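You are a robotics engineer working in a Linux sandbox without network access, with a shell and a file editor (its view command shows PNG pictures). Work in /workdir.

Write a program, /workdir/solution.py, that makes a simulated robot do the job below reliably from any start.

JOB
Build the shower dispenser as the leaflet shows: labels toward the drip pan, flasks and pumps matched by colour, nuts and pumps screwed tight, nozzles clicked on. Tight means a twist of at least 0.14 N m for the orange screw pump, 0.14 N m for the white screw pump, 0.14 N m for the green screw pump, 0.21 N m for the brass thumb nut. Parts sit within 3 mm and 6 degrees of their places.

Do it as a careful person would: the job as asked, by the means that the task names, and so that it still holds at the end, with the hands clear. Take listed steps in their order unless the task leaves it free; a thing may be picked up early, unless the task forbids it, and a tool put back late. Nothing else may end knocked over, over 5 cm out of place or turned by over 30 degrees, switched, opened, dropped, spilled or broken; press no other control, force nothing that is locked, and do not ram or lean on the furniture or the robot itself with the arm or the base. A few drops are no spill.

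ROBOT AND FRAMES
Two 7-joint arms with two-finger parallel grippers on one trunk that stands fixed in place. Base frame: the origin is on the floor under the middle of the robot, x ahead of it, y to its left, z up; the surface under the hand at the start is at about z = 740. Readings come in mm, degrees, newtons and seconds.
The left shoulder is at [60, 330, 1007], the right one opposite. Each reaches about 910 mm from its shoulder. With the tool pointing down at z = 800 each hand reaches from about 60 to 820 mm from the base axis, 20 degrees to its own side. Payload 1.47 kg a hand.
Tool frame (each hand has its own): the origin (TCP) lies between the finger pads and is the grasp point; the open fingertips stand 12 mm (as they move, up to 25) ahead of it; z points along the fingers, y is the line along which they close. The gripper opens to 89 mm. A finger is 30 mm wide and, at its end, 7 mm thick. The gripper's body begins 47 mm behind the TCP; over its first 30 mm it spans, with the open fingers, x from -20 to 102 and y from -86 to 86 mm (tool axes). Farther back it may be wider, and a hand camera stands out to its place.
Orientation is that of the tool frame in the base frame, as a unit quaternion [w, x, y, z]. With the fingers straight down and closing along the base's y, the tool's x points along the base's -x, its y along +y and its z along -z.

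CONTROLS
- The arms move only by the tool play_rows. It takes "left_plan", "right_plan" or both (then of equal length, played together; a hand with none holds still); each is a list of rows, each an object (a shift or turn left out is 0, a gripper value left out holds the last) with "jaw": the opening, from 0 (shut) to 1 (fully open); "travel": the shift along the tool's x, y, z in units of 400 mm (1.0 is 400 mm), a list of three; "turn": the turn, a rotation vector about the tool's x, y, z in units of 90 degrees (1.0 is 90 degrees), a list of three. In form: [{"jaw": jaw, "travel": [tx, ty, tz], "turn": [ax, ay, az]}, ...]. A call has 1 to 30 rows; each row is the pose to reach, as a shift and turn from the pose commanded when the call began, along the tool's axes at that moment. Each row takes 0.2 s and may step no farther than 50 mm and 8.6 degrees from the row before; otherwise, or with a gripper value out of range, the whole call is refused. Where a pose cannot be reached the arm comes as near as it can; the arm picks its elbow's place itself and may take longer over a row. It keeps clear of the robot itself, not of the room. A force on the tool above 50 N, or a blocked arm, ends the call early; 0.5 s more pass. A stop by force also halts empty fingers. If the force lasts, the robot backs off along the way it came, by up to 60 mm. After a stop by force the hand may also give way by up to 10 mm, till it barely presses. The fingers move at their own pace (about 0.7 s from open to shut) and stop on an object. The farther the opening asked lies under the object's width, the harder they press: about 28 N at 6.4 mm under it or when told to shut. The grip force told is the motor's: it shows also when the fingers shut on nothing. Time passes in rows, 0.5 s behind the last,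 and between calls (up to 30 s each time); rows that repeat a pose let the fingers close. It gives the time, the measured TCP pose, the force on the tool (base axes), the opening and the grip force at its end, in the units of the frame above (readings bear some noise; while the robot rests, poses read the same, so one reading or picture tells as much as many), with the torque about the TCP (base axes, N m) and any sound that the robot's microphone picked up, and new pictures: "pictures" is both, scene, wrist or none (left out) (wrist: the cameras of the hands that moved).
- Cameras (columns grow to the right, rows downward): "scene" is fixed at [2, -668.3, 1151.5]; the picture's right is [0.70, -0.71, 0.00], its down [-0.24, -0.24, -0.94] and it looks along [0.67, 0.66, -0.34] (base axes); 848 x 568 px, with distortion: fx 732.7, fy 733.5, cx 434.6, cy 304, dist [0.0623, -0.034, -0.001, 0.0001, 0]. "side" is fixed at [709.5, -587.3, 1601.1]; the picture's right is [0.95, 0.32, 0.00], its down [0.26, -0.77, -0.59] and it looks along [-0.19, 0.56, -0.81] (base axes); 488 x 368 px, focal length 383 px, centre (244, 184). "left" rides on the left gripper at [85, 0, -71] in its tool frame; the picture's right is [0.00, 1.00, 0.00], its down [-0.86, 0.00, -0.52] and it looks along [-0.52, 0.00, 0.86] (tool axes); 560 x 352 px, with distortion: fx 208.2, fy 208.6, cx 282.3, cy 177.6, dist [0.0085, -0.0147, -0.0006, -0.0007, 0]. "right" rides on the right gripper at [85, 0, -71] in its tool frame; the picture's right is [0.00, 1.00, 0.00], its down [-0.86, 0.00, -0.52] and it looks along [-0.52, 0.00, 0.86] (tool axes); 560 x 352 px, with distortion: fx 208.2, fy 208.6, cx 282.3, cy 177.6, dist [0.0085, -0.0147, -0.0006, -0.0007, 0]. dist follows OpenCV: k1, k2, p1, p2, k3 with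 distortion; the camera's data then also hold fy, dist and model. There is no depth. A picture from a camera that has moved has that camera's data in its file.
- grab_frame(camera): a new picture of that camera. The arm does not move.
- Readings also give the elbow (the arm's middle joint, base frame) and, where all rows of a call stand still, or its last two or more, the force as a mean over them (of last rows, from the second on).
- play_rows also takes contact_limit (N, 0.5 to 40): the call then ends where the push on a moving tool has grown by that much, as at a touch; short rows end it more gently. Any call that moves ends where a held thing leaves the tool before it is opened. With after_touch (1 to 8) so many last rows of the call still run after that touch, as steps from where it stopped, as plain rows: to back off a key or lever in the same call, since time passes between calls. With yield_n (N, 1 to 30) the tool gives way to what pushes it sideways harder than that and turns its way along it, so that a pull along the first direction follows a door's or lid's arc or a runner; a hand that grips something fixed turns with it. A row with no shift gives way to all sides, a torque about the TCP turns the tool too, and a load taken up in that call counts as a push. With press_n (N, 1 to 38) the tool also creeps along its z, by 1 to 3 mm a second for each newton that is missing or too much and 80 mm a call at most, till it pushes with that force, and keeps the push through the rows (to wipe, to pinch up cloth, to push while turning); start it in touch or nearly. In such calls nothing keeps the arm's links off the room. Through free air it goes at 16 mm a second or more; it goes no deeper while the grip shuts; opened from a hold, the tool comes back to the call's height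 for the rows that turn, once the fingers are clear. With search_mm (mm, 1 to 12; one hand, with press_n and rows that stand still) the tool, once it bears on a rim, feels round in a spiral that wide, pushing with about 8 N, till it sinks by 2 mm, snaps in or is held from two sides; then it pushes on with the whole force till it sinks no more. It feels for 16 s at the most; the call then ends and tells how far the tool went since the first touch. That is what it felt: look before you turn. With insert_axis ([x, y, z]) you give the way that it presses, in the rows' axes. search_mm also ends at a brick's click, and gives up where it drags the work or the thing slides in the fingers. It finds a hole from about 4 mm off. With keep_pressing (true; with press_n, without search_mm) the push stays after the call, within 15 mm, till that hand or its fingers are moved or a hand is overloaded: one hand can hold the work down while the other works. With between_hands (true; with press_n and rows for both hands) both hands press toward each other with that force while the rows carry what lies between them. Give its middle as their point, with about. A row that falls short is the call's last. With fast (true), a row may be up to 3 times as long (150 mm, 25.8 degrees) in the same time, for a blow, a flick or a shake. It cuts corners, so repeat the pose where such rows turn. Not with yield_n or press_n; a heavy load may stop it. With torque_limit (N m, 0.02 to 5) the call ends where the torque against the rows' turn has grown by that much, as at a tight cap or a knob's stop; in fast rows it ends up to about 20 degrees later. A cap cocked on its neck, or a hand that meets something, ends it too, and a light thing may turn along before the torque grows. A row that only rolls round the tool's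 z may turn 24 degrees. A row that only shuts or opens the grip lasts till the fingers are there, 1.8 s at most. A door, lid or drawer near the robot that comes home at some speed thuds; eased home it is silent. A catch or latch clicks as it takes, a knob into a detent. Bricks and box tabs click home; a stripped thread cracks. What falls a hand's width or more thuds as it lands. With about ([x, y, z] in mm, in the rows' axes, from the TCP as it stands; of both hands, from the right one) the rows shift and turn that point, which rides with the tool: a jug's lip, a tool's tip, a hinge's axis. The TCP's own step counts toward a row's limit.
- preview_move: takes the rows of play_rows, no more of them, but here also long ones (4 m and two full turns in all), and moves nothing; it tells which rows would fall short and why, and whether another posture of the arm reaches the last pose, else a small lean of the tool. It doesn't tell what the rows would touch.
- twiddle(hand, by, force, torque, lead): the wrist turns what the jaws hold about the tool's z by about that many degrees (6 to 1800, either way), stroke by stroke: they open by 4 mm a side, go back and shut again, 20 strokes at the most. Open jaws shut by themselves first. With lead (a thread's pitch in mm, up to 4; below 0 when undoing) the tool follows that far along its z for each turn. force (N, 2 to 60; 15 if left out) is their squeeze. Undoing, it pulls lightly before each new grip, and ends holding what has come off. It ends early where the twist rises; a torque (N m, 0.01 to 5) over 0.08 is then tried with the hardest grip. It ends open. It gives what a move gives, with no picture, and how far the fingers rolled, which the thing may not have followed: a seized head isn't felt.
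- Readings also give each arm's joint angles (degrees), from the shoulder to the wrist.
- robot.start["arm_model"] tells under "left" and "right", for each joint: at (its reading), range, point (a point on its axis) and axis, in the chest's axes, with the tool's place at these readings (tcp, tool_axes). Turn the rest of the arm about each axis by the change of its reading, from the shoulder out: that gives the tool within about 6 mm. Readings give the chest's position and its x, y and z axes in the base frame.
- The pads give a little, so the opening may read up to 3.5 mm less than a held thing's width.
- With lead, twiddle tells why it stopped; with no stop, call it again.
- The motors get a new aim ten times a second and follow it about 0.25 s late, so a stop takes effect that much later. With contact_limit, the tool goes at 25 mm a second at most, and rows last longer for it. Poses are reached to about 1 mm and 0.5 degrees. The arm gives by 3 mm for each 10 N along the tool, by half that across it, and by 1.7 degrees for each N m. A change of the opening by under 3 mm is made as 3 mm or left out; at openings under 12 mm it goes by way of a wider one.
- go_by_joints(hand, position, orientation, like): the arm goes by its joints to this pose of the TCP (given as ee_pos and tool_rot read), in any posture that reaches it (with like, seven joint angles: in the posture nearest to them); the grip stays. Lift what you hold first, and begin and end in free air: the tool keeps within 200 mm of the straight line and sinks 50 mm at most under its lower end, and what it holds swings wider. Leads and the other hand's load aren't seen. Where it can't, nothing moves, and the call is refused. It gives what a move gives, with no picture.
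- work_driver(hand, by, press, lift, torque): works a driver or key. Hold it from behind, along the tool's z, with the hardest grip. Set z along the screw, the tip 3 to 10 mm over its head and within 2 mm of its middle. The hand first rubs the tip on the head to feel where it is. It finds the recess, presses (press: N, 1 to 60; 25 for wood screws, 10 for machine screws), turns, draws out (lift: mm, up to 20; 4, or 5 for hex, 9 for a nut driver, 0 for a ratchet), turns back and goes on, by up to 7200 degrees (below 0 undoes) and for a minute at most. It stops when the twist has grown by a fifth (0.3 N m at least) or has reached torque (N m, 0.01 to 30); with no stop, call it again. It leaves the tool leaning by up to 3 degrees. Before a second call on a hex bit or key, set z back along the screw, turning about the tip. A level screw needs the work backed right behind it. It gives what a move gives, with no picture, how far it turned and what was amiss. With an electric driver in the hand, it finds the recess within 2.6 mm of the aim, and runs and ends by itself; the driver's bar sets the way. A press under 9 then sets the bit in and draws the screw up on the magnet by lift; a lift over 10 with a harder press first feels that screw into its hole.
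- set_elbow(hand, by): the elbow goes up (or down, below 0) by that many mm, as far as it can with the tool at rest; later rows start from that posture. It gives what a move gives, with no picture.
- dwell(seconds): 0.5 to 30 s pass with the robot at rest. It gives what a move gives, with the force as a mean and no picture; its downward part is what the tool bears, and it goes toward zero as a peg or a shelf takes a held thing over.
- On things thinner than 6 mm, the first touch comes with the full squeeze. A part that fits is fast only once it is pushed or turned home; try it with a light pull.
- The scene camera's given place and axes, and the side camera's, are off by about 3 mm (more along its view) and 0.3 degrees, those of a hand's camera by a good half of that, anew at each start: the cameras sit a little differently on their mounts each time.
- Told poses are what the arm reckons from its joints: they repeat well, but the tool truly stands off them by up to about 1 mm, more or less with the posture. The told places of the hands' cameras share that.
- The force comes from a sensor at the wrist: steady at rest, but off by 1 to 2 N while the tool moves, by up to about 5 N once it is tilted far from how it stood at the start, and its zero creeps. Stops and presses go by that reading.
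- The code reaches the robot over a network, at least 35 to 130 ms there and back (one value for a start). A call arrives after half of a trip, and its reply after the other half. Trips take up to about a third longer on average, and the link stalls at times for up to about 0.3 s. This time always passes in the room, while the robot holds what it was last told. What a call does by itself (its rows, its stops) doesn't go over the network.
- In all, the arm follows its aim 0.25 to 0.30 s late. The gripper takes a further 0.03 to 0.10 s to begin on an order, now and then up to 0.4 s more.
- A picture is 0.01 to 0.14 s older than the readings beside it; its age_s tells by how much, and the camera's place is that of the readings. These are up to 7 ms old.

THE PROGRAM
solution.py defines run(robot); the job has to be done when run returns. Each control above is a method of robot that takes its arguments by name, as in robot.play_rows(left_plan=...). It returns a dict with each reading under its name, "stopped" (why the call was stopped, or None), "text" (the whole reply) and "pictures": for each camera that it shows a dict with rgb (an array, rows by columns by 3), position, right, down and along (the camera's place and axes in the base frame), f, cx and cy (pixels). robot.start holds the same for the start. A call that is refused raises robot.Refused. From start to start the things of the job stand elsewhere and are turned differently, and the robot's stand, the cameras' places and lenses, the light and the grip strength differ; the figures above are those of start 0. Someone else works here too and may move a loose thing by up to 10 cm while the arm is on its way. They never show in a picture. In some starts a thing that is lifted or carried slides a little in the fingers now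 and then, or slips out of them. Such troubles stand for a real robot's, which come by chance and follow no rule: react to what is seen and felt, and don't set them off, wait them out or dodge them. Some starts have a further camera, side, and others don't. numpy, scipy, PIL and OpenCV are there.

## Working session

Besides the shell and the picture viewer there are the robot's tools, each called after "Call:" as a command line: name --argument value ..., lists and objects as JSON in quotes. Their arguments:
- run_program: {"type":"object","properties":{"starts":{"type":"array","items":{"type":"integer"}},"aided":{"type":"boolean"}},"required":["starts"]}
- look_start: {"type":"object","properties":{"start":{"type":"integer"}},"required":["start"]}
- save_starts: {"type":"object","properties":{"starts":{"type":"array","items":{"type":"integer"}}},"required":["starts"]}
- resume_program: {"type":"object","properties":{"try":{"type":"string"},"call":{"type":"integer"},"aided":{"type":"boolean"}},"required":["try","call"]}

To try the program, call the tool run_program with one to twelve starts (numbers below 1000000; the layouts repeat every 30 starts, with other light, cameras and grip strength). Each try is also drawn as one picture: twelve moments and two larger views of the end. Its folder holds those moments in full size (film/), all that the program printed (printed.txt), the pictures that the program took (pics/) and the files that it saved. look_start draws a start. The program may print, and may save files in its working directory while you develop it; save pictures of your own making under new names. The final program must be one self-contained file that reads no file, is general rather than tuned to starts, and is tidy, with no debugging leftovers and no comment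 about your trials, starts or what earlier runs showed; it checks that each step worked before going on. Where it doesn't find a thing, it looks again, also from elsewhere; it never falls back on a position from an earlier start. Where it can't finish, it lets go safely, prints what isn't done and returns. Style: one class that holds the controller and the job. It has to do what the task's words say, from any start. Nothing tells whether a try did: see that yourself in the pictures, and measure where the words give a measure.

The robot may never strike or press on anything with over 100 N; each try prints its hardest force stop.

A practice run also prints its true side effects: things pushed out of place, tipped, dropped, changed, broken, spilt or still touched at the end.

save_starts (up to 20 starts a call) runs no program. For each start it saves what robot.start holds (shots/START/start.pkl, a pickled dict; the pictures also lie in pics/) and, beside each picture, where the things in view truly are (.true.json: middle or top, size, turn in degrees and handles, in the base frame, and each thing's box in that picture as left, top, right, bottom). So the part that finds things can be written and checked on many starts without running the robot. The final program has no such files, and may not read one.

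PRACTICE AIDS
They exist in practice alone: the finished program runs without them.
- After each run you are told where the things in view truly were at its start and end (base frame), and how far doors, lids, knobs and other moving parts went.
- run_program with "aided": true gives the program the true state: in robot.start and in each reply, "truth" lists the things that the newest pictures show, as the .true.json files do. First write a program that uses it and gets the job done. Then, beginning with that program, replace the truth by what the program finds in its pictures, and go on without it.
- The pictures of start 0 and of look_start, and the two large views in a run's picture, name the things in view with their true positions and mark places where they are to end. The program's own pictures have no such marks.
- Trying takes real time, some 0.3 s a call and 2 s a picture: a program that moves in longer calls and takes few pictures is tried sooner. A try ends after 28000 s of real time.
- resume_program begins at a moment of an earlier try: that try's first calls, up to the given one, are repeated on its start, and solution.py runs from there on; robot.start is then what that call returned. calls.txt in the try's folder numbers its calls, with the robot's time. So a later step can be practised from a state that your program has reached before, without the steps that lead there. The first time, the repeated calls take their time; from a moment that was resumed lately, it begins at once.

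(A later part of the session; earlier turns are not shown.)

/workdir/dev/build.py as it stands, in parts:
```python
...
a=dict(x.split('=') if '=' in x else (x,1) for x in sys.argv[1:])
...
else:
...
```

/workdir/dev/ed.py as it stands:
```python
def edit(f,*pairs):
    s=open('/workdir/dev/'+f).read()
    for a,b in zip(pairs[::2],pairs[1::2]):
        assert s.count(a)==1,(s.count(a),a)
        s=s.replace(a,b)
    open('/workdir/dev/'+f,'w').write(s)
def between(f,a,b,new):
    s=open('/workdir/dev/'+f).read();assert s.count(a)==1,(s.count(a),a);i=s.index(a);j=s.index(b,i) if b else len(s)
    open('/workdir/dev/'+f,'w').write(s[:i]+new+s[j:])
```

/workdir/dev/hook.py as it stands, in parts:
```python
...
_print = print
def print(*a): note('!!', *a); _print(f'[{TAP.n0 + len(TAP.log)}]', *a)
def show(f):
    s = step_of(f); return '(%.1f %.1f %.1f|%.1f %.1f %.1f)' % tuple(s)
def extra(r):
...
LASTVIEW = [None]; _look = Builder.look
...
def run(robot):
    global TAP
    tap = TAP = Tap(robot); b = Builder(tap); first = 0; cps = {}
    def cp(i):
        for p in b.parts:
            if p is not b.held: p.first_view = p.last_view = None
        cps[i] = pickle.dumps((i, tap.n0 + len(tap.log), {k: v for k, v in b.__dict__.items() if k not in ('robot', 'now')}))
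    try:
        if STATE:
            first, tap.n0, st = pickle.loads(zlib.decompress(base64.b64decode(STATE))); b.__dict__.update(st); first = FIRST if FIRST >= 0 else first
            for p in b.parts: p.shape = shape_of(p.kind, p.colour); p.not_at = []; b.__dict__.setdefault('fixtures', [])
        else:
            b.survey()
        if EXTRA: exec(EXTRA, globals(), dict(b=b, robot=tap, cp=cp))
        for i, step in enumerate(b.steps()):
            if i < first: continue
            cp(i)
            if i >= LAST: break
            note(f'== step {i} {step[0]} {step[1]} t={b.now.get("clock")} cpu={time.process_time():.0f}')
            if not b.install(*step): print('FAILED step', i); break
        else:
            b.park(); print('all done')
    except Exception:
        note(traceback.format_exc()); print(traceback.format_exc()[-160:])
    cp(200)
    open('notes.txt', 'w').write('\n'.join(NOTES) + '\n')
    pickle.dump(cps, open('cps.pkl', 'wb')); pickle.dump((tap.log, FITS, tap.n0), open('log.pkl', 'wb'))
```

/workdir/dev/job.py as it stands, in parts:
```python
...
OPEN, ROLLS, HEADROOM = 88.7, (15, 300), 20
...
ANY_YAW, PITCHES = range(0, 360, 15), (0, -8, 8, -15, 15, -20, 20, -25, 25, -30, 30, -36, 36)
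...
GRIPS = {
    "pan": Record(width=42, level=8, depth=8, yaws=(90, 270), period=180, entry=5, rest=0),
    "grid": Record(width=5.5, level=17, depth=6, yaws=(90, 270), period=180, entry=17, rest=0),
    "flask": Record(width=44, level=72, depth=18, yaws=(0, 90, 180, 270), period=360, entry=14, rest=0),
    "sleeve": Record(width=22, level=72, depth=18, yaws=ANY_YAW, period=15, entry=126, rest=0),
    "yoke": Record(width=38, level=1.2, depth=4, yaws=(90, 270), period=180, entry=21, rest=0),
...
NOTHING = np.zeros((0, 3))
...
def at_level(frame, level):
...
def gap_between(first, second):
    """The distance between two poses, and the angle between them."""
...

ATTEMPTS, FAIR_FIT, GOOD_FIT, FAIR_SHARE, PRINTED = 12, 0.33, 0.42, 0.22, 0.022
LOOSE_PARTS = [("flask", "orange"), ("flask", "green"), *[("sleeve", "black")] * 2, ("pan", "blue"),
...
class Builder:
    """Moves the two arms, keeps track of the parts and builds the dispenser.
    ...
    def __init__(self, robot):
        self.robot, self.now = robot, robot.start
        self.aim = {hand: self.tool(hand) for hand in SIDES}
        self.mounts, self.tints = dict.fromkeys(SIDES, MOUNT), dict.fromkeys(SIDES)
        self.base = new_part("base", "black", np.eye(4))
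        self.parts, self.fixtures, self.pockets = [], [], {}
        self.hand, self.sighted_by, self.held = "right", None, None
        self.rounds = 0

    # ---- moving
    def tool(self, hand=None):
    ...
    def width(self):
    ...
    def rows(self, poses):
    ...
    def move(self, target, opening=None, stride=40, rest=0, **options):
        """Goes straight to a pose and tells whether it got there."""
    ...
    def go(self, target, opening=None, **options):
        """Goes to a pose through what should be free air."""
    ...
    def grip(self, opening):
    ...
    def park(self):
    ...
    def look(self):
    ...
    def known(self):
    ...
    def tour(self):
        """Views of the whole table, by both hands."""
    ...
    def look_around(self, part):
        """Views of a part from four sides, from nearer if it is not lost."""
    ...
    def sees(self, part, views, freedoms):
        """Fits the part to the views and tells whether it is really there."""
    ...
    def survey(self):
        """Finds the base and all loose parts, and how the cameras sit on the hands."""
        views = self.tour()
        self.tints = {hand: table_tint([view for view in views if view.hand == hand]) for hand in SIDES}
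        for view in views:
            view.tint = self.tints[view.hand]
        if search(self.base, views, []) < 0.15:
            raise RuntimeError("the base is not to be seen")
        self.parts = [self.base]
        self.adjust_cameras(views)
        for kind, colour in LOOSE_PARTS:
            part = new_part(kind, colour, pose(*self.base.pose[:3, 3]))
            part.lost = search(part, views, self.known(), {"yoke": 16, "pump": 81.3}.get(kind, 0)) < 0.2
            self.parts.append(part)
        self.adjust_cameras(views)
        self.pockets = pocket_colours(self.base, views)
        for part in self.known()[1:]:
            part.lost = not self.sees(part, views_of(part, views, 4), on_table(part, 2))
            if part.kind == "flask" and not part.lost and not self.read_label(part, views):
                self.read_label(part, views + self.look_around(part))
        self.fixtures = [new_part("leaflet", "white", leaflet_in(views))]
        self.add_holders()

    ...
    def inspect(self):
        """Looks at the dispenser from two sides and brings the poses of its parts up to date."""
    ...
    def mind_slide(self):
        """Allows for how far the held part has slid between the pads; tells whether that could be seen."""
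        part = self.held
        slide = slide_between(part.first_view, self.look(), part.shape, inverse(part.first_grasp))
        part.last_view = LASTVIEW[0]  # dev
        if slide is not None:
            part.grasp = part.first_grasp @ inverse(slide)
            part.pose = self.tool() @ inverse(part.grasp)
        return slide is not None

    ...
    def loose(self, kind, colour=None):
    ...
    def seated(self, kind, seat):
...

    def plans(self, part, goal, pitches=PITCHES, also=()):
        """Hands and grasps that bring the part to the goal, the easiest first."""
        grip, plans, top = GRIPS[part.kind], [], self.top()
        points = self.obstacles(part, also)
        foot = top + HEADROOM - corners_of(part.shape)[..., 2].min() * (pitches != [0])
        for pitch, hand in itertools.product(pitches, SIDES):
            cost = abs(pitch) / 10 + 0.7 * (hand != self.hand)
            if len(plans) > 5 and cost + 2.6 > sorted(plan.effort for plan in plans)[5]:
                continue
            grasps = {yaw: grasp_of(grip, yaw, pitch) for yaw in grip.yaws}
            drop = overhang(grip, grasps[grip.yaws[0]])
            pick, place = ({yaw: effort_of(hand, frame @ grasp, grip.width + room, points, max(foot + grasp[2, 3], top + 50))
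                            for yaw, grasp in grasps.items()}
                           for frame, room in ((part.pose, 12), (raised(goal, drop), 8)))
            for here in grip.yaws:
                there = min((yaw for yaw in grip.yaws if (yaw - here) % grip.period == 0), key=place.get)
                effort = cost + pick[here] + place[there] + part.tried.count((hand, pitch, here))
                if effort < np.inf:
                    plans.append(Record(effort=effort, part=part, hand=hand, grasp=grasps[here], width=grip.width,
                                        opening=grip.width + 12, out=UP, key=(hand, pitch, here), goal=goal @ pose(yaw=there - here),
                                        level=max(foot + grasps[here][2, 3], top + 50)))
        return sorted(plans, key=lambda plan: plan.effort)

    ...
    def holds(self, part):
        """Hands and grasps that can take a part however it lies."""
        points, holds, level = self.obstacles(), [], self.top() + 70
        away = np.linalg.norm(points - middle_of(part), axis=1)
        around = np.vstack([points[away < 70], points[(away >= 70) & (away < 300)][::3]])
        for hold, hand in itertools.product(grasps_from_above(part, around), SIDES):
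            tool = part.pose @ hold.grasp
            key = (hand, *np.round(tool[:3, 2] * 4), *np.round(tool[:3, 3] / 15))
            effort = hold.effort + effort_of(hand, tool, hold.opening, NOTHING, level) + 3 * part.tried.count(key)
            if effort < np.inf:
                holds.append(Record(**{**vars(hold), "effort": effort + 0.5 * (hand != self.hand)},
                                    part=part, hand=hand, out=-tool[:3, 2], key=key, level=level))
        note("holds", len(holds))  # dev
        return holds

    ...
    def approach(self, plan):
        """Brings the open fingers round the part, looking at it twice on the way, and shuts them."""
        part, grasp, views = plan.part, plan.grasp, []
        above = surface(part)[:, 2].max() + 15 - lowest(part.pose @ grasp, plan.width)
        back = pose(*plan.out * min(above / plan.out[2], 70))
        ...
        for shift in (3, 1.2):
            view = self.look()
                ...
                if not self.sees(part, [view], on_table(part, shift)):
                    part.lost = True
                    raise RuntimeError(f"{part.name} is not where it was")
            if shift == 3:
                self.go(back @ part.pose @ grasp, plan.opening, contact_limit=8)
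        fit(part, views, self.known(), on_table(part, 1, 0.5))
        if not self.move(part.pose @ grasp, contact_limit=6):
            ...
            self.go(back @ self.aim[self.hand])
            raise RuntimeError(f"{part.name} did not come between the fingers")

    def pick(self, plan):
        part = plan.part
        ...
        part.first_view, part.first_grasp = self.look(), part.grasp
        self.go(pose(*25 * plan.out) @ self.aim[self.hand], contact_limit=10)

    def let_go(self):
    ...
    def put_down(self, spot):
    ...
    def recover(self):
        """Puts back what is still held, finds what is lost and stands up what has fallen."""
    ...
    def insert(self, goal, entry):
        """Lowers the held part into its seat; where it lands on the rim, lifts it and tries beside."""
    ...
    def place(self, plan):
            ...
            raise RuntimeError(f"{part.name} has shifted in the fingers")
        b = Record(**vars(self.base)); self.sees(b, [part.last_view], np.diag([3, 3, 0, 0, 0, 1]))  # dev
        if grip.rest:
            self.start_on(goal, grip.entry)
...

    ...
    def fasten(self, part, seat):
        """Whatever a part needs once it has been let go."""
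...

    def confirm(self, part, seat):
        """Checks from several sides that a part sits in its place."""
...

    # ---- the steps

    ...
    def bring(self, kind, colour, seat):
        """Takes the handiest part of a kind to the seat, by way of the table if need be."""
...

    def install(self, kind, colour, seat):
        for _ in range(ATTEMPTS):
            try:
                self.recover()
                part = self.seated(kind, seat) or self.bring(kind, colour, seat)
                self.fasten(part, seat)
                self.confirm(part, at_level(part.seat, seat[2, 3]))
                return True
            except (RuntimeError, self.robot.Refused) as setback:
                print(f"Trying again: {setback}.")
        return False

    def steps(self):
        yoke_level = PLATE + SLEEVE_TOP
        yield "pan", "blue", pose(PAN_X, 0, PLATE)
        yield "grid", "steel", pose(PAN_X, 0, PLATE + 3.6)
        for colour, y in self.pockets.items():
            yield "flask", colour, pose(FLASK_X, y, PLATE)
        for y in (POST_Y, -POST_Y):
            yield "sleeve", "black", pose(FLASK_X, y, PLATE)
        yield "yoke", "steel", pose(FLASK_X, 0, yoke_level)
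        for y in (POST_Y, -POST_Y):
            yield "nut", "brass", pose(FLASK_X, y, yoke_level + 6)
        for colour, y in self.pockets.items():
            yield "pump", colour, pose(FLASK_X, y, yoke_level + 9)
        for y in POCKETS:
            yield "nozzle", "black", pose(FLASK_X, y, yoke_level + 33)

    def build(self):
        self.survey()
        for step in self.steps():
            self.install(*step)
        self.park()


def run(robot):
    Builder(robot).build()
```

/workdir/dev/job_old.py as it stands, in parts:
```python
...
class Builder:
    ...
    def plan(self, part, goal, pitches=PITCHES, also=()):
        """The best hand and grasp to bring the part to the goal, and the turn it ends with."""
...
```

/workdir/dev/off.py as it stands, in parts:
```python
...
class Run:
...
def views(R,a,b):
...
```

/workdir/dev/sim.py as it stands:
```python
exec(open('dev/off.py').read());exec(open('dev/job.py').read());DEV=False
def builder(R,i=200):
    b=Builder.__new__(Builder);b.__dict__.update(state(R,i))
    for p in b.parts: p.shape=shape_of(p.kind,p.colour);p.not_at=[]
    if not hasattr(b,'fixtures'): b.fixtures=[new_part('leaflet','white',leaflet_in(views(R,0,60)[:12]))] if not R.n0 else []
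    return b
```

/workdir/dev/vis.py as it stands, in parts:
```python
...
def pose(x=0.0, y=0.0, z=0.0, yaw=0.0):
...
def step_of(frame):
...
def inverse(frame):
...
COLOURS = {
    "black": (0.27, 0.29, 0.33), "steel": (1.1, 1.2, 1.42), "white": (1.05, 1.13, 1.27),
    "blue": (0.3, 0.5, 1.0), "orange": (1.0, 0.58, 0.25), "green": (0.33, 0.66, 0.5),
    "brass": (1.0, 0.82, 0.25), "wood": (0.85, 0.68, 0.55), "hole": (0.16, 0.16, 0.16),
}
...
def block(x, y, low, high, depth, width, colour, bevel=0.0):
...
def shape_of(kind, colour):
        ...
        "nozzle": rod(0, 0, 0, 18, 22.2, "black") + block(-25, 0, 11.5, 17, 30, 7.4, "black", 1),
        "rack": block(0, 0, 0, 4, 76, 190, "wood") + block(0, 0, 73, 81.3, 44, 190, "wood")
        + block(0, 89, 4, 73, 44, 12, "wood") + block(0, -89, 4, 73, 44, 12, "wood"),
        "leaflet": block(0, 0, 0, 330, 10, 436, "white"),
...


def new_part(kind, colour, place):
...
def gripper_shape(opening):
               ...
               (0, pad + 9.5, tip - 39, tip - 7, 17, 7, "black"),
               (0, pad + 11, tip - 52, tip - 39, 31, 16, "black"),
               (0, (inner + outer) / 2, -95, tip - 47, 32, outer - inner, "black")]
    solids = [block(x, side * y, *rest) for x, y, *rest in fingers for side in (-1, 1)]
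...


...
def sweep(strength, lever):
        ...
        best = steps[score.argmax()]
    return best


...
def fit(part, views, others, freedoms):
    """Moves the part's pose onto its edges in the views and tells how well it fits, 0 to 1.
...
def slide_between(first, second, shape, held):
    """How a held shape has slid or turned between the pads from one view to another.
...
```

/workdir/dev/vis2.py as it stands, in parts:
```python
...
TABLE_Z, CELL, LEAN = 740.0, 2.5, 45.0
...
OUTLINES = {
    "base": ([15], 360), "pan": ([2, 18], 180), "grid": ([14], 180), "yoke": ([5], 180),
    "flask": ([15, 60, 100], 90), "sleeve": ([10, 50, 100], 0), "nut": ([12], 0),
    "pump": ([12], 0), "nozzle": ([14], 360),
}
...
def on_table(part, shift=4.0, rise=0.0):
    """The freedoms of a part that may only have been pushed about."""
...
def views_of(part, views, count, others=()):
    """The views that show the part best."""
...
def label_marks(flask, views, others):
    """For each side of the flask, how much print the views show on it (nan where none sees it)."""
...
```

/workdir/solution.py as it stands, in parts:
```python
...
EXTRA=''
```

View /workdir/v/a.png

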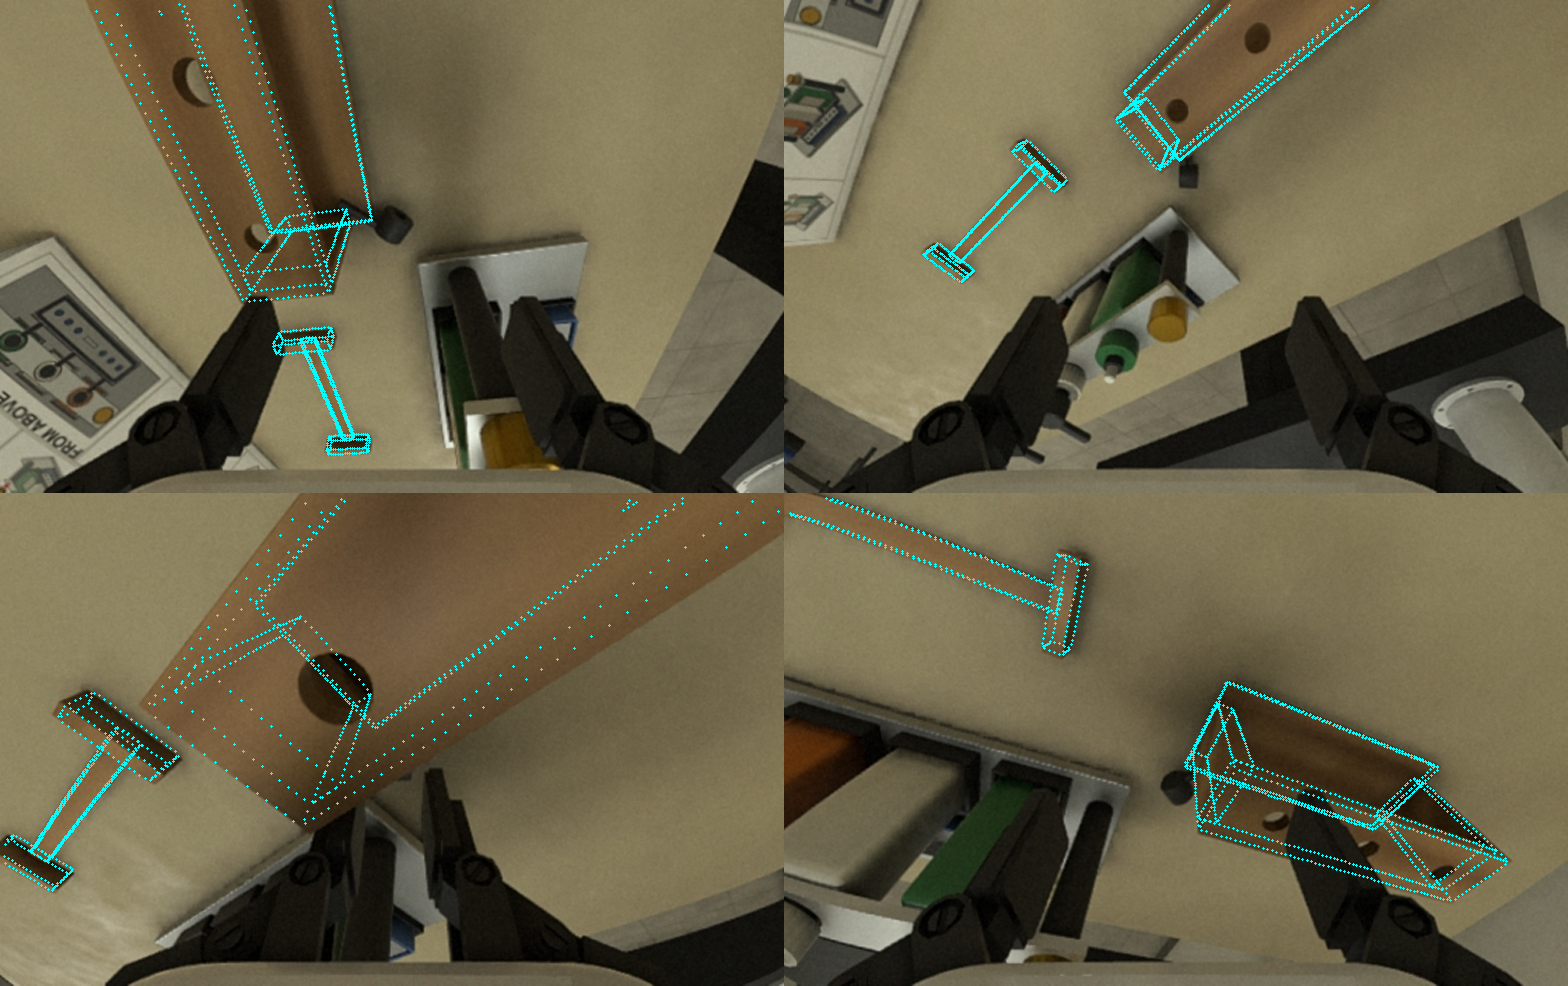

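```bash
cd /workdir && cat > dev/q.py <<'E'
exec(open('dev/sim.py').read())
R=Run('021_start45')
for c in(618,620,621,665,666,711):
    n,k,r=R.L[c];print(c,{a:(len(x),np.round(np.array(x[-1]['travel'])*400,1)) if 'plan' in a else x for a,x in k.items()},r['stopped'],r['right_ee_pos'],r['right_wrist_force'],r['clock'],r['right_joint angles'])
E
python3 dev/q.py
```

```text
618 {'right_plan': (4, array([ -0.6,   9.4, 153.9])), 'contact_limit': 8} None [615.0, -206.5, 803.8] [-0.4, -0.2, -0.5] 1729.7 [30.0, 30.5, -19.9, 106.5, 17.5, 43.2, 40.5]
620 {'right_plan': (1, array([-0. , -0.1, 32.6])), 'contact_limit': 6} stopped in row 1 (right hand): the force on the tool changed by as much as was asked; the commanded pose now lies on the row's line, as far along as the tool got [615.5, -206.1, 801.9] [-0.6, -0.3, -0.7] 1731.9 [29.8, 30.8, -19.7, 106.4, 17.6, 43.0, 40.5]
621 {'right_plan': (1, array([ 0. ,  0.2, 30.5])), 'contact_limit': 4} stopped in row 1 (right hand): the force on the tool changed by as much as was asked; the commanded pose now lies on the row's line, as far along as the tool got [615.9, -205.6, 802.1] [-0.4, -0.1, -0.5] 1733.0 [29.7, 30.8, -19.6, 106.2, 17.6, 43.1, 40.5]
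665 {'right_plan': (1, array([-0.2,  0. , 32.6])), 'contact_limit': 6} stopped in row 1 (right hand): the force on the tool changed by as much as was asked; the commanded pose now lies on the row's line, as far along as the tool got [614.1, -203.2, 780.6] [-2.1, -0.9, 0.5] 1834.0 [30.0, 37.8, -24.0, 98.8, 30.3, 53.8, 31.5]
666 {'right_plan': (1, array([-0.6,  0.1,  6.5])), 'contact_limit': 4} stopped in row 1 (right hand): the force on the tool changed by as much as was asked; the commanded pose now lies on the row's line, as far along as the tool got [614.2, -203.0, 780.5] [-0.4, 0.1, -0.8] 1835.1 [30.1, 37.7, -23.9, 99.0, 30.3, 53.4, 31.5]
711 {'right_plan': (1, array([-0.1,  0.1, 35.6])), 'contact_limit': 6} stopped in row 1 (right hand): the force on the tool changed by as much as was asked; the commanded pose now lies on the row's line, as far along as the tool got [613.0, -203.2, 802.2] [-0.5, -0.3, 0.1] 1935.3 [18.0, 28.8, -6.3, 107.6, 8.0, 41.1, 46.7]
```

```bash
cd /workdir && cat > dev/q.py <<'E'
exec(open('dev/sim.py').read())
R=Run('021_start45');b=builder(R,15);V=views(R,585,890);rack=b.fixtures[2];V=[v for v in V if views_of(rack,[v],1) and v.tool[2,3]>815][:14];print(len(V))
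COLOURS['dark']=(.6,.4,.3)
P=rack.pose
for w in(44,47,50,53):
  for l in (190,194):
    rack.shape=np.array(block(0,0,0,4,76,l,'dark')+block(0,0,73,81.3,w,l,'dark')+block(0,l/2-6,4,73,w,12,'dark')+block(0,6-l/2,4,73,w,12,'dark'));rack.pose=P
    print(w,l,round(fit(rack,V,b.known(),np.diag([1,1,.3,0,0,.3])),2),show(inverse(P)@rack.pose))
E
python3 dev/q.py; for s in 44 45 46 47; do f=runs/021_start$s/notes.txt; echo "-- $s"; grep ' press ' $f | awk '{printf "%s/%s/%s ", $3,$4,substr($5,1,1)}'; echo; echo lowers $(grep -c ' lower' $f) push $(grep ' push' $f | awk '{printf "%s ",$3}'); grep 'see base 1 ' $f | sed 's/.*see base 1 //; s/ s.*//; s/|.* \(.*\))/ \1/; s/(//' | awk '{printf "%.0f,%.0f,%.1f,%s  ",$1,$2,$4,substr($5,3)}'; echo; grep -c short $f; done
```

```text
14
44 190 0.41 (-2.4 0.1 0.6|0.0 0.0 0.2)
44 194 0.36 (-2.5 -1.7 0.5|0.0 0.0 0.1)
47 190 0.44 (-0.2 0.2 1.2|0.0 0.0 -0.0)
47 194 0.36 (1.0 -1.7 0.1|0.0 0.0 -0.3)
50 190 0.38 (-0.9 -0.4 0.2|0.0 0.0 -0.6)
50 194 0.32 (-0.1 -1.9 -0.4|0.0 0.0 -0.1)
53 190 0.44 (-2.9 0.1 0.9|0.0 0.0 -0.0)
53 194 0.38 (-2.9 -1.8 0.9|0.0 0.0 0.1)
-- 44
10/1.8/F 10/1.3/F 30/0.3/T 30/1.0/T 30/0.6/T 
lowers 25 push 5.8 7.1 6.9
-1,-0,0.2,.86  1,-0,0.4,.64  -0,-0,0.1,.88  -0,0,0.0,.77  -1,-0,0.5,.84  -0,-0,-0.3,.76  0,1,-0.0,.55  0,0,0.1,.93  -0,-0,0.2,.43  -0,1,0.2,.89  1,-0,0.6,.58  1,0,0.3,.69  0,0,0.0,.72  0,-0,-0.1,.84  -4,0,0.2,.59  -4,1,-0.1,.58  
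1
-- 45
10/1.1/F 10/0.8/F 30/1.1/T 30/2.0/T 30/1.9/T 
lowers 24 push 4.9 5.8 6.4
-0,-0,0.4,.72  1,0,-0.2,.81  -0,-1,0.2,.68  -0,-0,0.1,.76  -0,-0,0.3,.82  -0,-0,0.0,.73  0,1,-0.1,.52  0,0,0.0,.00  1,-1,-0.0,.63  1,1,0.2,.51  0,-0,-0.0,.75  0,0,0.0,.82  0,0,0.4,.75  1,-1,0.1,.69  -4,-0,0.4,.65  1,1,-0.1,.77  
0
-- 46
10/0.9/F 10/0.9/F 30/1.4/F 30/1.4/T 30/1.6/T 
lowers 25 push 1.1 6.2 5.6
-0,0,-0.1,.79  1,1,-0.2,.70  -0,-0,0.0,.79  -1,-0,0.2,.79  -0,1,0.2,.77  -1,-1,0.0,.70  0,1,-0.2,.60  0,0,-0.0,.00  0,-1,0.0,.63  0,2,0.6,.73  -0,0,0.0,.96  1,0,-0.3,.66  1,0,-0.1,.70  0,-0,-0.3,.71  -1,0,0.3,.51  -4,1,0.1,.57  
3
-- 47
10/2.3/F 10/2.1/F 30/1.6/T 30/2.8/T 30/2.7/T 
lowers 27 push 11.3 5.5 7.7 6.9 5.6
-0,-0,-0.0,.98  -0,-0,-0.1,.89  -0,0,0.3,.84  -0,0,0.3,.75  -1,0,0.3,.63  -0,-0,-0.3,.70  0,-0,-0.0,.00  0,1,0.0,.96  1,-1,0.1,.67  -0,1,0.0,.94  0,-0,-0.1,.92  -1,0,-0.1,.88  -0,0,-0.1,.91  0,-0,-0.1,.75  0,0,-0.3,.71  -1,1,0.1,.74  
5
```

```bash
cd /workdir && grep -h short runs/021_start4*/notes.txt | cut -c1-250; cat dev/lay.py | cut -c1-300; ls shots | wc -l
```

```text
[533] short (568.0 -33.0 969.9|-179.5 -2.7 -0.4) (567.5 -33.1 965.5|-179.6 -2.5 0.2) [26.5, 23.2, 4.7, 86.7, -1.6, 70.1, 29.7] 
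[124] short (561.2 20.8 843.2|124.9 129.6 0.2) (559.8 20.3 838.1|125.1 129.4 0.2) [18.3, 36.5, 21.2, 90.2, -15.1, 56.1, -47.9] 
[135] short (715.8 -9.2 928.0|-113.5 -113.4 -25.2) (664.1 4.7 929.8|-71.7 -151.1 -9.1) [19.9, 64.0, 18.3, 25.9, -2.7, 93.8, -100.8] right hand out of reach, approached as far as the arm can: row 9 (row 9: the arm is stretched; short by 5.0 mm and 3.0
[199] short (623.0 23.0 892.5|129.8 -124.7 0.0) (622.6 23.2 887.9|129.8 -124.7 0.0) [21.6, 38.1, 10.0, 76.7, -6.7, 65.7, -55.6] 
[85] preview left hand would fall short: row 2, 3 (row 2: the arm is stretched; short by 14.0 mm and 11.0 degrees; another posture of the arm reaches the last pose
[86] preview left hand would fall short: row 2, 3 (row 2: the arm is stretched; short by 18.0 mm and 14.0 degrees; another posture of the arm reaches the last pose
[87] preview left hand would fall short: row 1, 2 (row 1: the arm is stretched; short by 6.0 mm and 4.0 degrees; another posture of the arm reaches the last pose)
[88] preview left hand would fall short: row 2, 3 (row 2: the arm is stretched; short by 24.0 mm and 20.0 degrees; another posture of the arm reaches the last pose
[245] short (633.2 -145.3 898.4|107.7 -112.5 28.5) (633.1 -145.3 893.7|107.9 -112.4 28.6) [31.1, 50.2, 3.7, 62.0, 27.9, 55.2, -72.8] 
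import json,pickle,glob
for s in range(30):
    st=pickle.load(open(f'shots/{s}/start.pkl','rb'))
    al={}
    for f in glob.glob(f'shots/{s}/pics/*.true.json'):
        for t in json.load(open(f))['things']:
            al[(t['name'],tuple(t['centre']))]=t
    print('==',s,list(st['pictures']),st['left_ee_pos'],st['right_ee_pos'],st['chest position'],st['pictures']['scene']['position'])
    print('; '.join(f"{k[0].replace('square ','').replace('screw ','')} {int(k[1][0])},{int(k[1][1])},{int(k[1][2])} y{int(t['yaw'])}" for k,t in sorted(al.items())))
30
```

```bash
cd /workdir && cat > dev/e1.py <<'E'
exec(open('dev/ed.py').read())
edit('vis.py','block(0, 0, 73, 81.3, 44, 190, "wood")','block(0, 0, 73, 81.3, 50, 190, "wood")',
'block(0, 89, 4, 73, 44, 12, "wood") + block(0, -89, 4, 73, 44, 12, "wood")','block(0, 89, 4, 73, 50, 12, "wood") + block(0, -89, 4, 73, 50, 12, "wood")',
'tip - 52, tip - 39, 31, 16','tip - 52, tip - 39, 37, 16','-95, tip - 47, 32, outer','-95, tip - 47, 37, outer')
edit('job.py','ATTEMPTS, FAIR_FIT, GOOD_FIT, FAIR_SHARE, PRINTED = 12,','ATTEMPTS, FAIR_FIT, GOOD_FIT, FAIR_SHARE, PRINTED = 20,',
'        self.rounds = 0\n','        self.rounds, self.mishaps = 0, []\n',
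'''    def plans(self, part, goal,''','''    def wariness(self, tool):
        """How much a tool pose is like those at which the hand has been held up."""
        gaps = [gap_between(tool, mishap) for mishap in self.mishaps]
        return sum(8 * np.exp(-(distance / 25) ** 2 - (angle / 22) ** 2) for distance, angle in gaps)

    def plans(self, part, goal,''',
'''effort = cost + pick[here] + place[there] + part.tried.count((hand, pitch, here))
''','''effort = cost + pick[here] + place[there] + part.tried.count((hand, pitch, here))
                effort += self.wariness(part.pose @ grasps[here])
''',
'''hold.opening, NOTHING, level) + 3 * part.tried.count(key)
''','''hold.opening, NOTHING, level)
            effort += self.wariness(tool) + part.tried.count(key)
''',
'''            if shift == 3:
                self.go(back''','''            if shift == 3:
                self.mishaps.append(part.pose @ grasp)
                self.go(back''',
'''                    part.lost = True
                    raise RuntimeError(f"{part.name} is not where it was")''','''                    part.lost, self.mishaps = True, self.mishaps[:count]
                    raise RuntimeError(f"{part.name} is not where it was")''',
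'part, grasp, views = plan.part, plan.grasp, []','part, grasp, views, count = plan.part, plan.grasp, [], len(self.mishaps)',
'''            raise RuntimeError(f"{part.name} did not come between the fingers")
''','''            raise RuntimeError(f"{part.name} did not come between the fingers")
        self.mishaps.pop()
''',
'''        self.go(pose(*25 * plan.out) @ self.aim[self.hand], contact_limit=10)
''','''        if not self.move(pose(*25 * plan.out) @ self.aim[self.hand], contact_limit=10) and self.now["stopped"]:
            self.mishaps.append(part.origin @ part.grasp)
            self.move(part.origin @ part.grasp, contact_limit=15)
            part.lost = True
            self.let_go()
            raise RuntimeError(f"{part.name} is caught")
''',
'''        slide = slide_between(part.first_view, self.look(), part.shape, inverse(part.first_grasp))
        part.last_view = LASTVIEW[0]  # dev
''','''        part.last_view = self.look()
        slide = slide_between(part.first_view, part.last_view, part.shape, inverse(part.first_grasp))
''',
'''        b = Record(**vars(self.base)); self.sees(b, [part.last_view], np.diag([3, 3, 0, 0, 0, 1]))  # dev
''','''        if 0 < (q := fit(Record(**vars(self.base)), [part.last_view], self.known()[1:], on_table(self.base, 2))) < 0.2:
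            raise RuntimeError("the base has been moved")
        note(" basecheck", round(q, 2))  # dev
''')
between('job.py','    def confirm(self, part, seat):','    # ---- the steps','''    def sits(self, part, views):
        """Whether the views show a part in its place, and a flask with its label toward the pan."""
        place = part.pose = self.base.pose @ part.seat
        seen = self.sees(part, views, np.diag([1.2, 1.2, 2, 1, 1, 1.5 * (GRIPS[part.kind].period > 15)]))
        off, part.pose = abs(step_of(inverse(place) @ part.pose)), place
        if part.kind == "flask": note(" label", round(label_marks(part, views, self.known())[0] * 100, 1))  # dev
        return (seen and (off < [3, 3, 3.5, 3, 3, 5]).all()
                and (part.kind != "flask" or label_marks(part, views, self.known())[0] > PRINTED))

    def confirm(self, part):
        """Checks from several sides that a part sits in its place."""
        self.grip(OPEN)
        if not self.sits(part, [self.look()] + self.inspect()) and not self.sits(part, self.look_around(part)):
            part.lost = True
            raise RuntimeError(f"{part.name} does not sit in its place")

''')
between('job.py','    def install(self','    def steps(self)','''    def install(self, kind, colour, seat):
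        self.recover()
        part = self.seated(kind, seat) or self.bring(kind, colour, seat)
        self.fasten(part, seat)
        part.seat = at_level(part.seat, seat[2, 3])
        self.confirm(part)

    def review(self):
        """Looks once more at the parts that later work could have knocked, and puts them right."""
        views = self.inspect()
        for kind, colour, seat in self.steps():
            part = self.seated(kind, seat)
            if kind in ("pan", "grid", "nozzle") and not (part and self.sits(part, views)):
                note("REVIEW", kind)  # dev
                self.install(kind, colour, seat)

    def withdraw(self):
        """Puts down what is still held and takes the hand clear of the work."""
        if self.held:
            self.put_down(self.held.origin)
        self.park()

    def persist(self, action, *details):
        """Tries an action again and again and tells whether it has worked."""
        for _ in range(ATTEMPTS):
            try:
                action(*details)
                return True
            except (RuntimeError, ValueError, self.robot.Refused) as setback:
                if not isinstance(setback, RuntimeError): note(traceback.format_exc())  # dev
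                print(f"Setback: {setback}.")
        return False

''')
between('job.py','    def build(self):',None,'''    def build(self):
        if self.persist(self.survey):
            undone = list(self.steps())
            while undone and self.persist(self.install, *undone[0]):
                del undone[0]
            if undone:
                print("Not done: fitting", ", ".join(f"a {colour} {kind}" for kind, colour, _ in undone))
            elif self.persist(self.review):
                print("The dispenser is built.")
            else:
                print("Not done: the pan, the grid or a nozzle is out of place.")
        else:
            print("Not done: nothing is built, as the parts were not all found.")
        self.persist(self.withdraw)


def run(robot):
    Builder(robot).build()
''')
edit('job.py','''        views = self.tour()
        self.tints =''','''        self.parts, self.fixtures = [], []
        views = self.tour()
        self.tints =''')
edit('hook.py',"if not b.install(*step): print('FAILED step', i); break","if not b.persist(b.install, *step): print('FAILED step', i); break",
"b.park(); print('all done')","b.persist(b.review); b.park(); print('all done')","b.__dict__.setdefault('fixtures', [])","b.__dict__.setdefault('fixtures', [])\n            for p in b.fixtures: p.shape = shape_of(p.kind, p.colour)")
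edit('sim.py',"    return b","    b.mishaps=[]\n    for p in b.fixtures: p.shape=shape_of(p.kind,p.colour)\n    return b")
E
python3 dev/e1.py; cat > dev/tplan.py <<'E'
# best plan effort per step for all layouts (truth poses, no preview)
exec(open('dev/sim.py').read())
note=lambda *a:None
for s in map(int,sys.argv[1:]):
    al={}
    for f in glob.glob(f'shots/{s}/pics/*.true.json'):
        for t in json.load(open(f))['things']: al[(t['name'],tuple(t['centre']))]=t
    b=Builder.__new__(Builder);b.hand='right';b.mishaps=[];b.parts=[];b.pockets=dict(orange=68,white=0,green=-68)
    for t in al.values():
        n=t['name'];k='yoke' if 'yoke' in n else [k for k in OUTLINES if k in n][-1];x,y,z=t['centre'];a=t['yaw']+90
        if k=='nozzle': x+=14.5*np.cos(np.radians(a));y+=14.5*np.sin(np.radians(a))
        c={'flask':'orange' if 'shampoo' in n else 'white' if 'cond' in n else 'green','pump':n.split()[0],'pan':'blue','grid':'steel','yoke':'steel','nut':'brass'}.get(k,'black')
        p=new_part(k,c,pose(x,y,TABLE_Z+{'yoke':16,'pump':81.3}.get(k,0),a))
        if k=='base': b.base=p;b.parts.insert(0,p)
        else: b.parts.append(p)
    b.fixtures=[new_part('trestle','wood',pose(715,0,740)),new_part('rack','wood',pose(670,-300,740))];out=[]
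    for k,c,seat in b.steps():
        L=b.loose(k,c)
        if not L: continue
        P=sum((b.plans(p,b.base.pose@seat,[0] if k=='nut' else PITCHES) for p in L),[]);P.sort(key=lambda p:p.effort)
        p=P[0].part if P else L[0];out.append(k[:2]+(f'{P[0].effort:.0f}' if P else f'--{len(b.holds(p))}'));p.seat=seat;p.pose=b.base.pose@seat
    print(s,' '.join(out),flush=True)
E
export OMP_NUM_THREADS=1 OPENBLAS_NUM_THREADS=1; (timeout 560 python3 dev/tplan.py $(seq 0 14) & timeout 560 python3 dev/tplan.py $(seq 15 29); wait) | sort -n
```

```text
Traceback (most recent call last):
  File "/workdir/dev/tplan.py", line 20, in <module>
    P=sum((b.plans(p,b.base.pose@seat,[0] if k=='nut' else PITCHES) for p in L),[]);P.sort(key=lambda p:p.effort)
  File "/workdir/dev/tplan.py", line 20, in <genexpr>
    P=sum((b.plans(p,b.base.pose@seat,[0] if k=='nut' else PITCHES) for p in L),[]);P.sort(key=lambda p:p.effort)
           ~~~~~~~^^^^^^^^^^^^^^^^^^^^^^^^^^^^^^^^^^^^^^^^^^^^^^^^^
  File "<string>", line 527, in plans
  File "<string>", line 284, in top
AttributeError: 'Builder' object has no attribute 'held'. Did you mean: 'holds'?
Traceback (most recent call last):
  File "/workdir/dev/tplan.py", line 20, in <module>
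    P=sum((b.plans(p,b.base.pose@seat,[0] if k=='nut' else PITCHES) for p in L),[]);P.sort(key=lambda p:p.effort)
  File "/workdir/dev/tplan.py", line 20, in <genexpr>
    P=sum((b.plans(p,b.base.pose@seat,[0] if k=='nut' else PITCHES) for p in L),[]);P.sort(key=lambda p:p.effort)
           ~~~~~~~^^^^^^^^^^^^^^^^^^^^^^^^^^^^^^^^^^^^^^^^^^^^^^^^^
  File "<string>", line 527, in plans
  File "<string>", line 284, in top
AttributeError: 'Builder' object has no attribute 'held'. Did you mean: 'holds'?
```

```bash
cd /workdir && sed -i "s/b.hand='right';/b.hand='right';b.held=None;/" dev/tplan.py; export OMP_NUM_THREADS=1 OPENBLAS_NUM_THREADS=1; (timeout 560 python3 dev/tplan.py $(seq 0 14) & timeout 560 python3 dev/tplan.py $(seq 15 29); wait) | sort -n
```

```text
0 pa7 gr5 fl6 fl5 fl6 sl4 sl7 yo--66 nu5 pu7 pu6 pu6 no4 no3 no4
1 pa7 gr5 fl12 fl5 fl5 sl4 sl6 yo8 nu5 pu6 pu6 pu6 no4 no5 no5
2 pa7 gr5 fl4 fl5 fl6 sl4 sl7 yo8 nu6 pu7 pu6 pu6 no4 no4 no5
3 pa7 gr5 fl4 fl--70 fl--61 sl4 sl5 yo9 nu5 pu6 pu6 pu6 no4 no5 no6
4 pa7 gr5 fl6 fl8 fl4 sl4 sl5 yo8 nu6 pu7 pu6 pu6 no4 no5 no5
5 pa7 gr5 fl6 fl5 fl6 sl4 sl4 yo9 nu5 pu7 pu6 pu6 no5 no5 no6
6 pa7 gr5 fl6 fl4 fl4 sl4 sl5 yo8 nu5 pu7 pu6 pu6 no4 no5 no5
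7 pa7 gr5 fl4 fl--62 fl6 sl4 sl6 yo10 nu5 pu7 pu6 pu6 no4 no5 no6
8 pa7 gr5 fl4 fl6 fl--73 sl4 sl7 yo8 nu5 pu7 pu6 pu6 no4 no5 no5
9 pa9 gr5 fl4 fl5 fl--50 sl4 sl6 yo9 nu5 pu6 pu6 pu6 no4 no4 no4
10 pa7 gr5 fl4 fl4 fl6 sl4 sl7 yo8 nu5 pu6 pu6 pu6 no3 no3 no5
11 pa7 gr5 fl4 fl--50 fl6 sl4 sl5 yo8 nu6 pu7 pu6 pu6 no4 no5 no5
12 pa7 gr5 fl7 fl4 fl4 sl4 sl5 yo8 nu7 pu7 pu6 pu6 no4 no5 no--72
13 pa7 gr5 fl4 fl4 fl6 sl4 sl6 yo8 nu5 pu6 pu6 pu6 no3 no4 no4
14 pa7 gr5 fl4 fl4 fl5 sl4 sl6 yo8 nu4 pu6 pu6 pu6 no4 no5 no5
15 pa7 gr5 fl8 fl4 fl--25 sl4 sl6 yo8 nu4 pu6 pu6 pu6 no4 no4 no5
16 pa7 gr5 fl4 fl4 fl7 sl4 sl7 yo11 nu6 pu7 pu7 pu6 no4 no5 no5
17 pa7 gr5 fl9 fl--14 fl6 sl4 sl9 yo--0 nu5 pu7 pu6 pu6 no4 no3 no5
18 pa8 gr5 fl4 fl4 fl5 sl4 sl5 yo8 nu5 pu6 pu6 pu6 no3 no4 no5
19 pa7 gr5 fl4 fl4 fl5 sl4 sl7 yo8 nu5 pu6 pu6 pu6 no4 no5 no6
20 pa7 gr5 fl5 fl4 fl--26 sl4 sl5 yo8 nu5 pu6 pu6 pu6 no3 no3 no3
21 pa7 gr5 fl4 fl9 fl6 sl4 sl6 yo8 nu5 pu6 pu6 pu6 no5 no5 no5
22 pa10 gr5 fl4 fl4 fl4 sl4 sl5 yo8 nu5 pu7 pu6 pu6 no4 no5 no5
23 pa7 gr5 fl4 fl4 fl6 sl4 sl4 yo8 nu5 pu6 pu6 pu6 no5 no7 no--115
24 pa7 gr5 fl4 fl4 fl6 sl4 sl3 yo8 nu5 pu6 pu6 pu6 no4 no5 no7
25 pa7 gr5 fl6 fl4 fl5 sl4 sl6 yo9 nu5 pu6 pu6 pu6 no3 no5 no5
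26 pa7 gr5 fl4 fl5 fl4 sl4 sl5 yo8 nu5 pu7 pu6 pu6 no5 no5 no5
27 pa7 gr5 fl4 fl4 fl5 sl4 sl5 yo8 nu5 pu6 pu6 pu6 no5 no5 no5
28 pa7 gr5 fl4 fl4 fl6 sl4 sl4 yo8 nu5 pu6 pu6 pu6 no3 no8 no5
29 pa7 gr5 fl7 fl4 fl5 sl4 sl6 yo10 nu5 pu7 pu7 pu6 no5 no5 no5
```

```bash
cd /workdir && cat > dev/drops.py <<'E'
# EXTRA: let go of parts on purpose during the carry, to test the recovery
import random
rng = random.Random(str(robot.start['left_ee_pos']) + str(robot.start['pictures']['scene']['position'] if 'scene' in robot.start.get('pictures', {}) else ''))
def patch(b, rng, P):
    convey, follow, install, st = b.convey, b.follow, b.install, dict(drop=False, inside=False, seen=[])
    def install2(kind, colour, seat):
        key = (kind, *seat[:3, 3])
        if key not in st['seen']: st['seen'].append(key); st['drop'] = rng.random() < P.get(kind, .5)
        return install(kind, colour, seat)
    def convey2(t):
        st['inside'] = True
        try: convey(t)
        finally: st['inside'] = False
    def follow2(rows, *a, **k):
        if not (st['inside'] and st['drop']): return follow(rows, *a, **k)
        st['drop'] = False; n = rng.randint(1, len(rows)); part = b.held
        if n > 5: follow(rows[:n - 4])
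        R = b.rows(rows[max(0, n - 4) if n > 5 else 0:n + 1]); R[max(0, len(R) - 3)]['jaw'] = min(1, (b.width() + 20) / OPEN)
        b.now = b.robot.play_rows(**{b.hand + '_plan': R}); b.aim[b.hand] = b.tool()
        part.pose = b.tool() @ inverse(part.grasp); b.held, part.lost = None, True
        note('DROP', part.name, show(part.pose)); raise RuntimeError('test drop of ' + part.kind)
    Builder.install = lambda s, *a: install2(*a); Builder.convey = lambda s, t: convey2(t); Builder.follow = lambda s, *a, **k: follow2(*a, **k)
patch(b, rng, dict(flask=.4, sleeve=.5, pan=.5, grid=.5, yoke=.6, nut=.5, pump=.5, nozzle=.4))
E
python3 - <<'E'
exec(open('/workdir/dev/ed.py').read())
edit('hook.py',"def print(*a): note('!!', *a); _print(f'[{TAP.n0 + len(TAP.log)}]', *a)","def print(*a):\n    note('!!', *a)\n    if not str(a[0]).startswith('Setback'): _print(f'[{TAP.n0 + len(TAP.log)}]', *a)")
E
python3 dev/build.py extra=dev/drops.py
```

```text
(no output)
```

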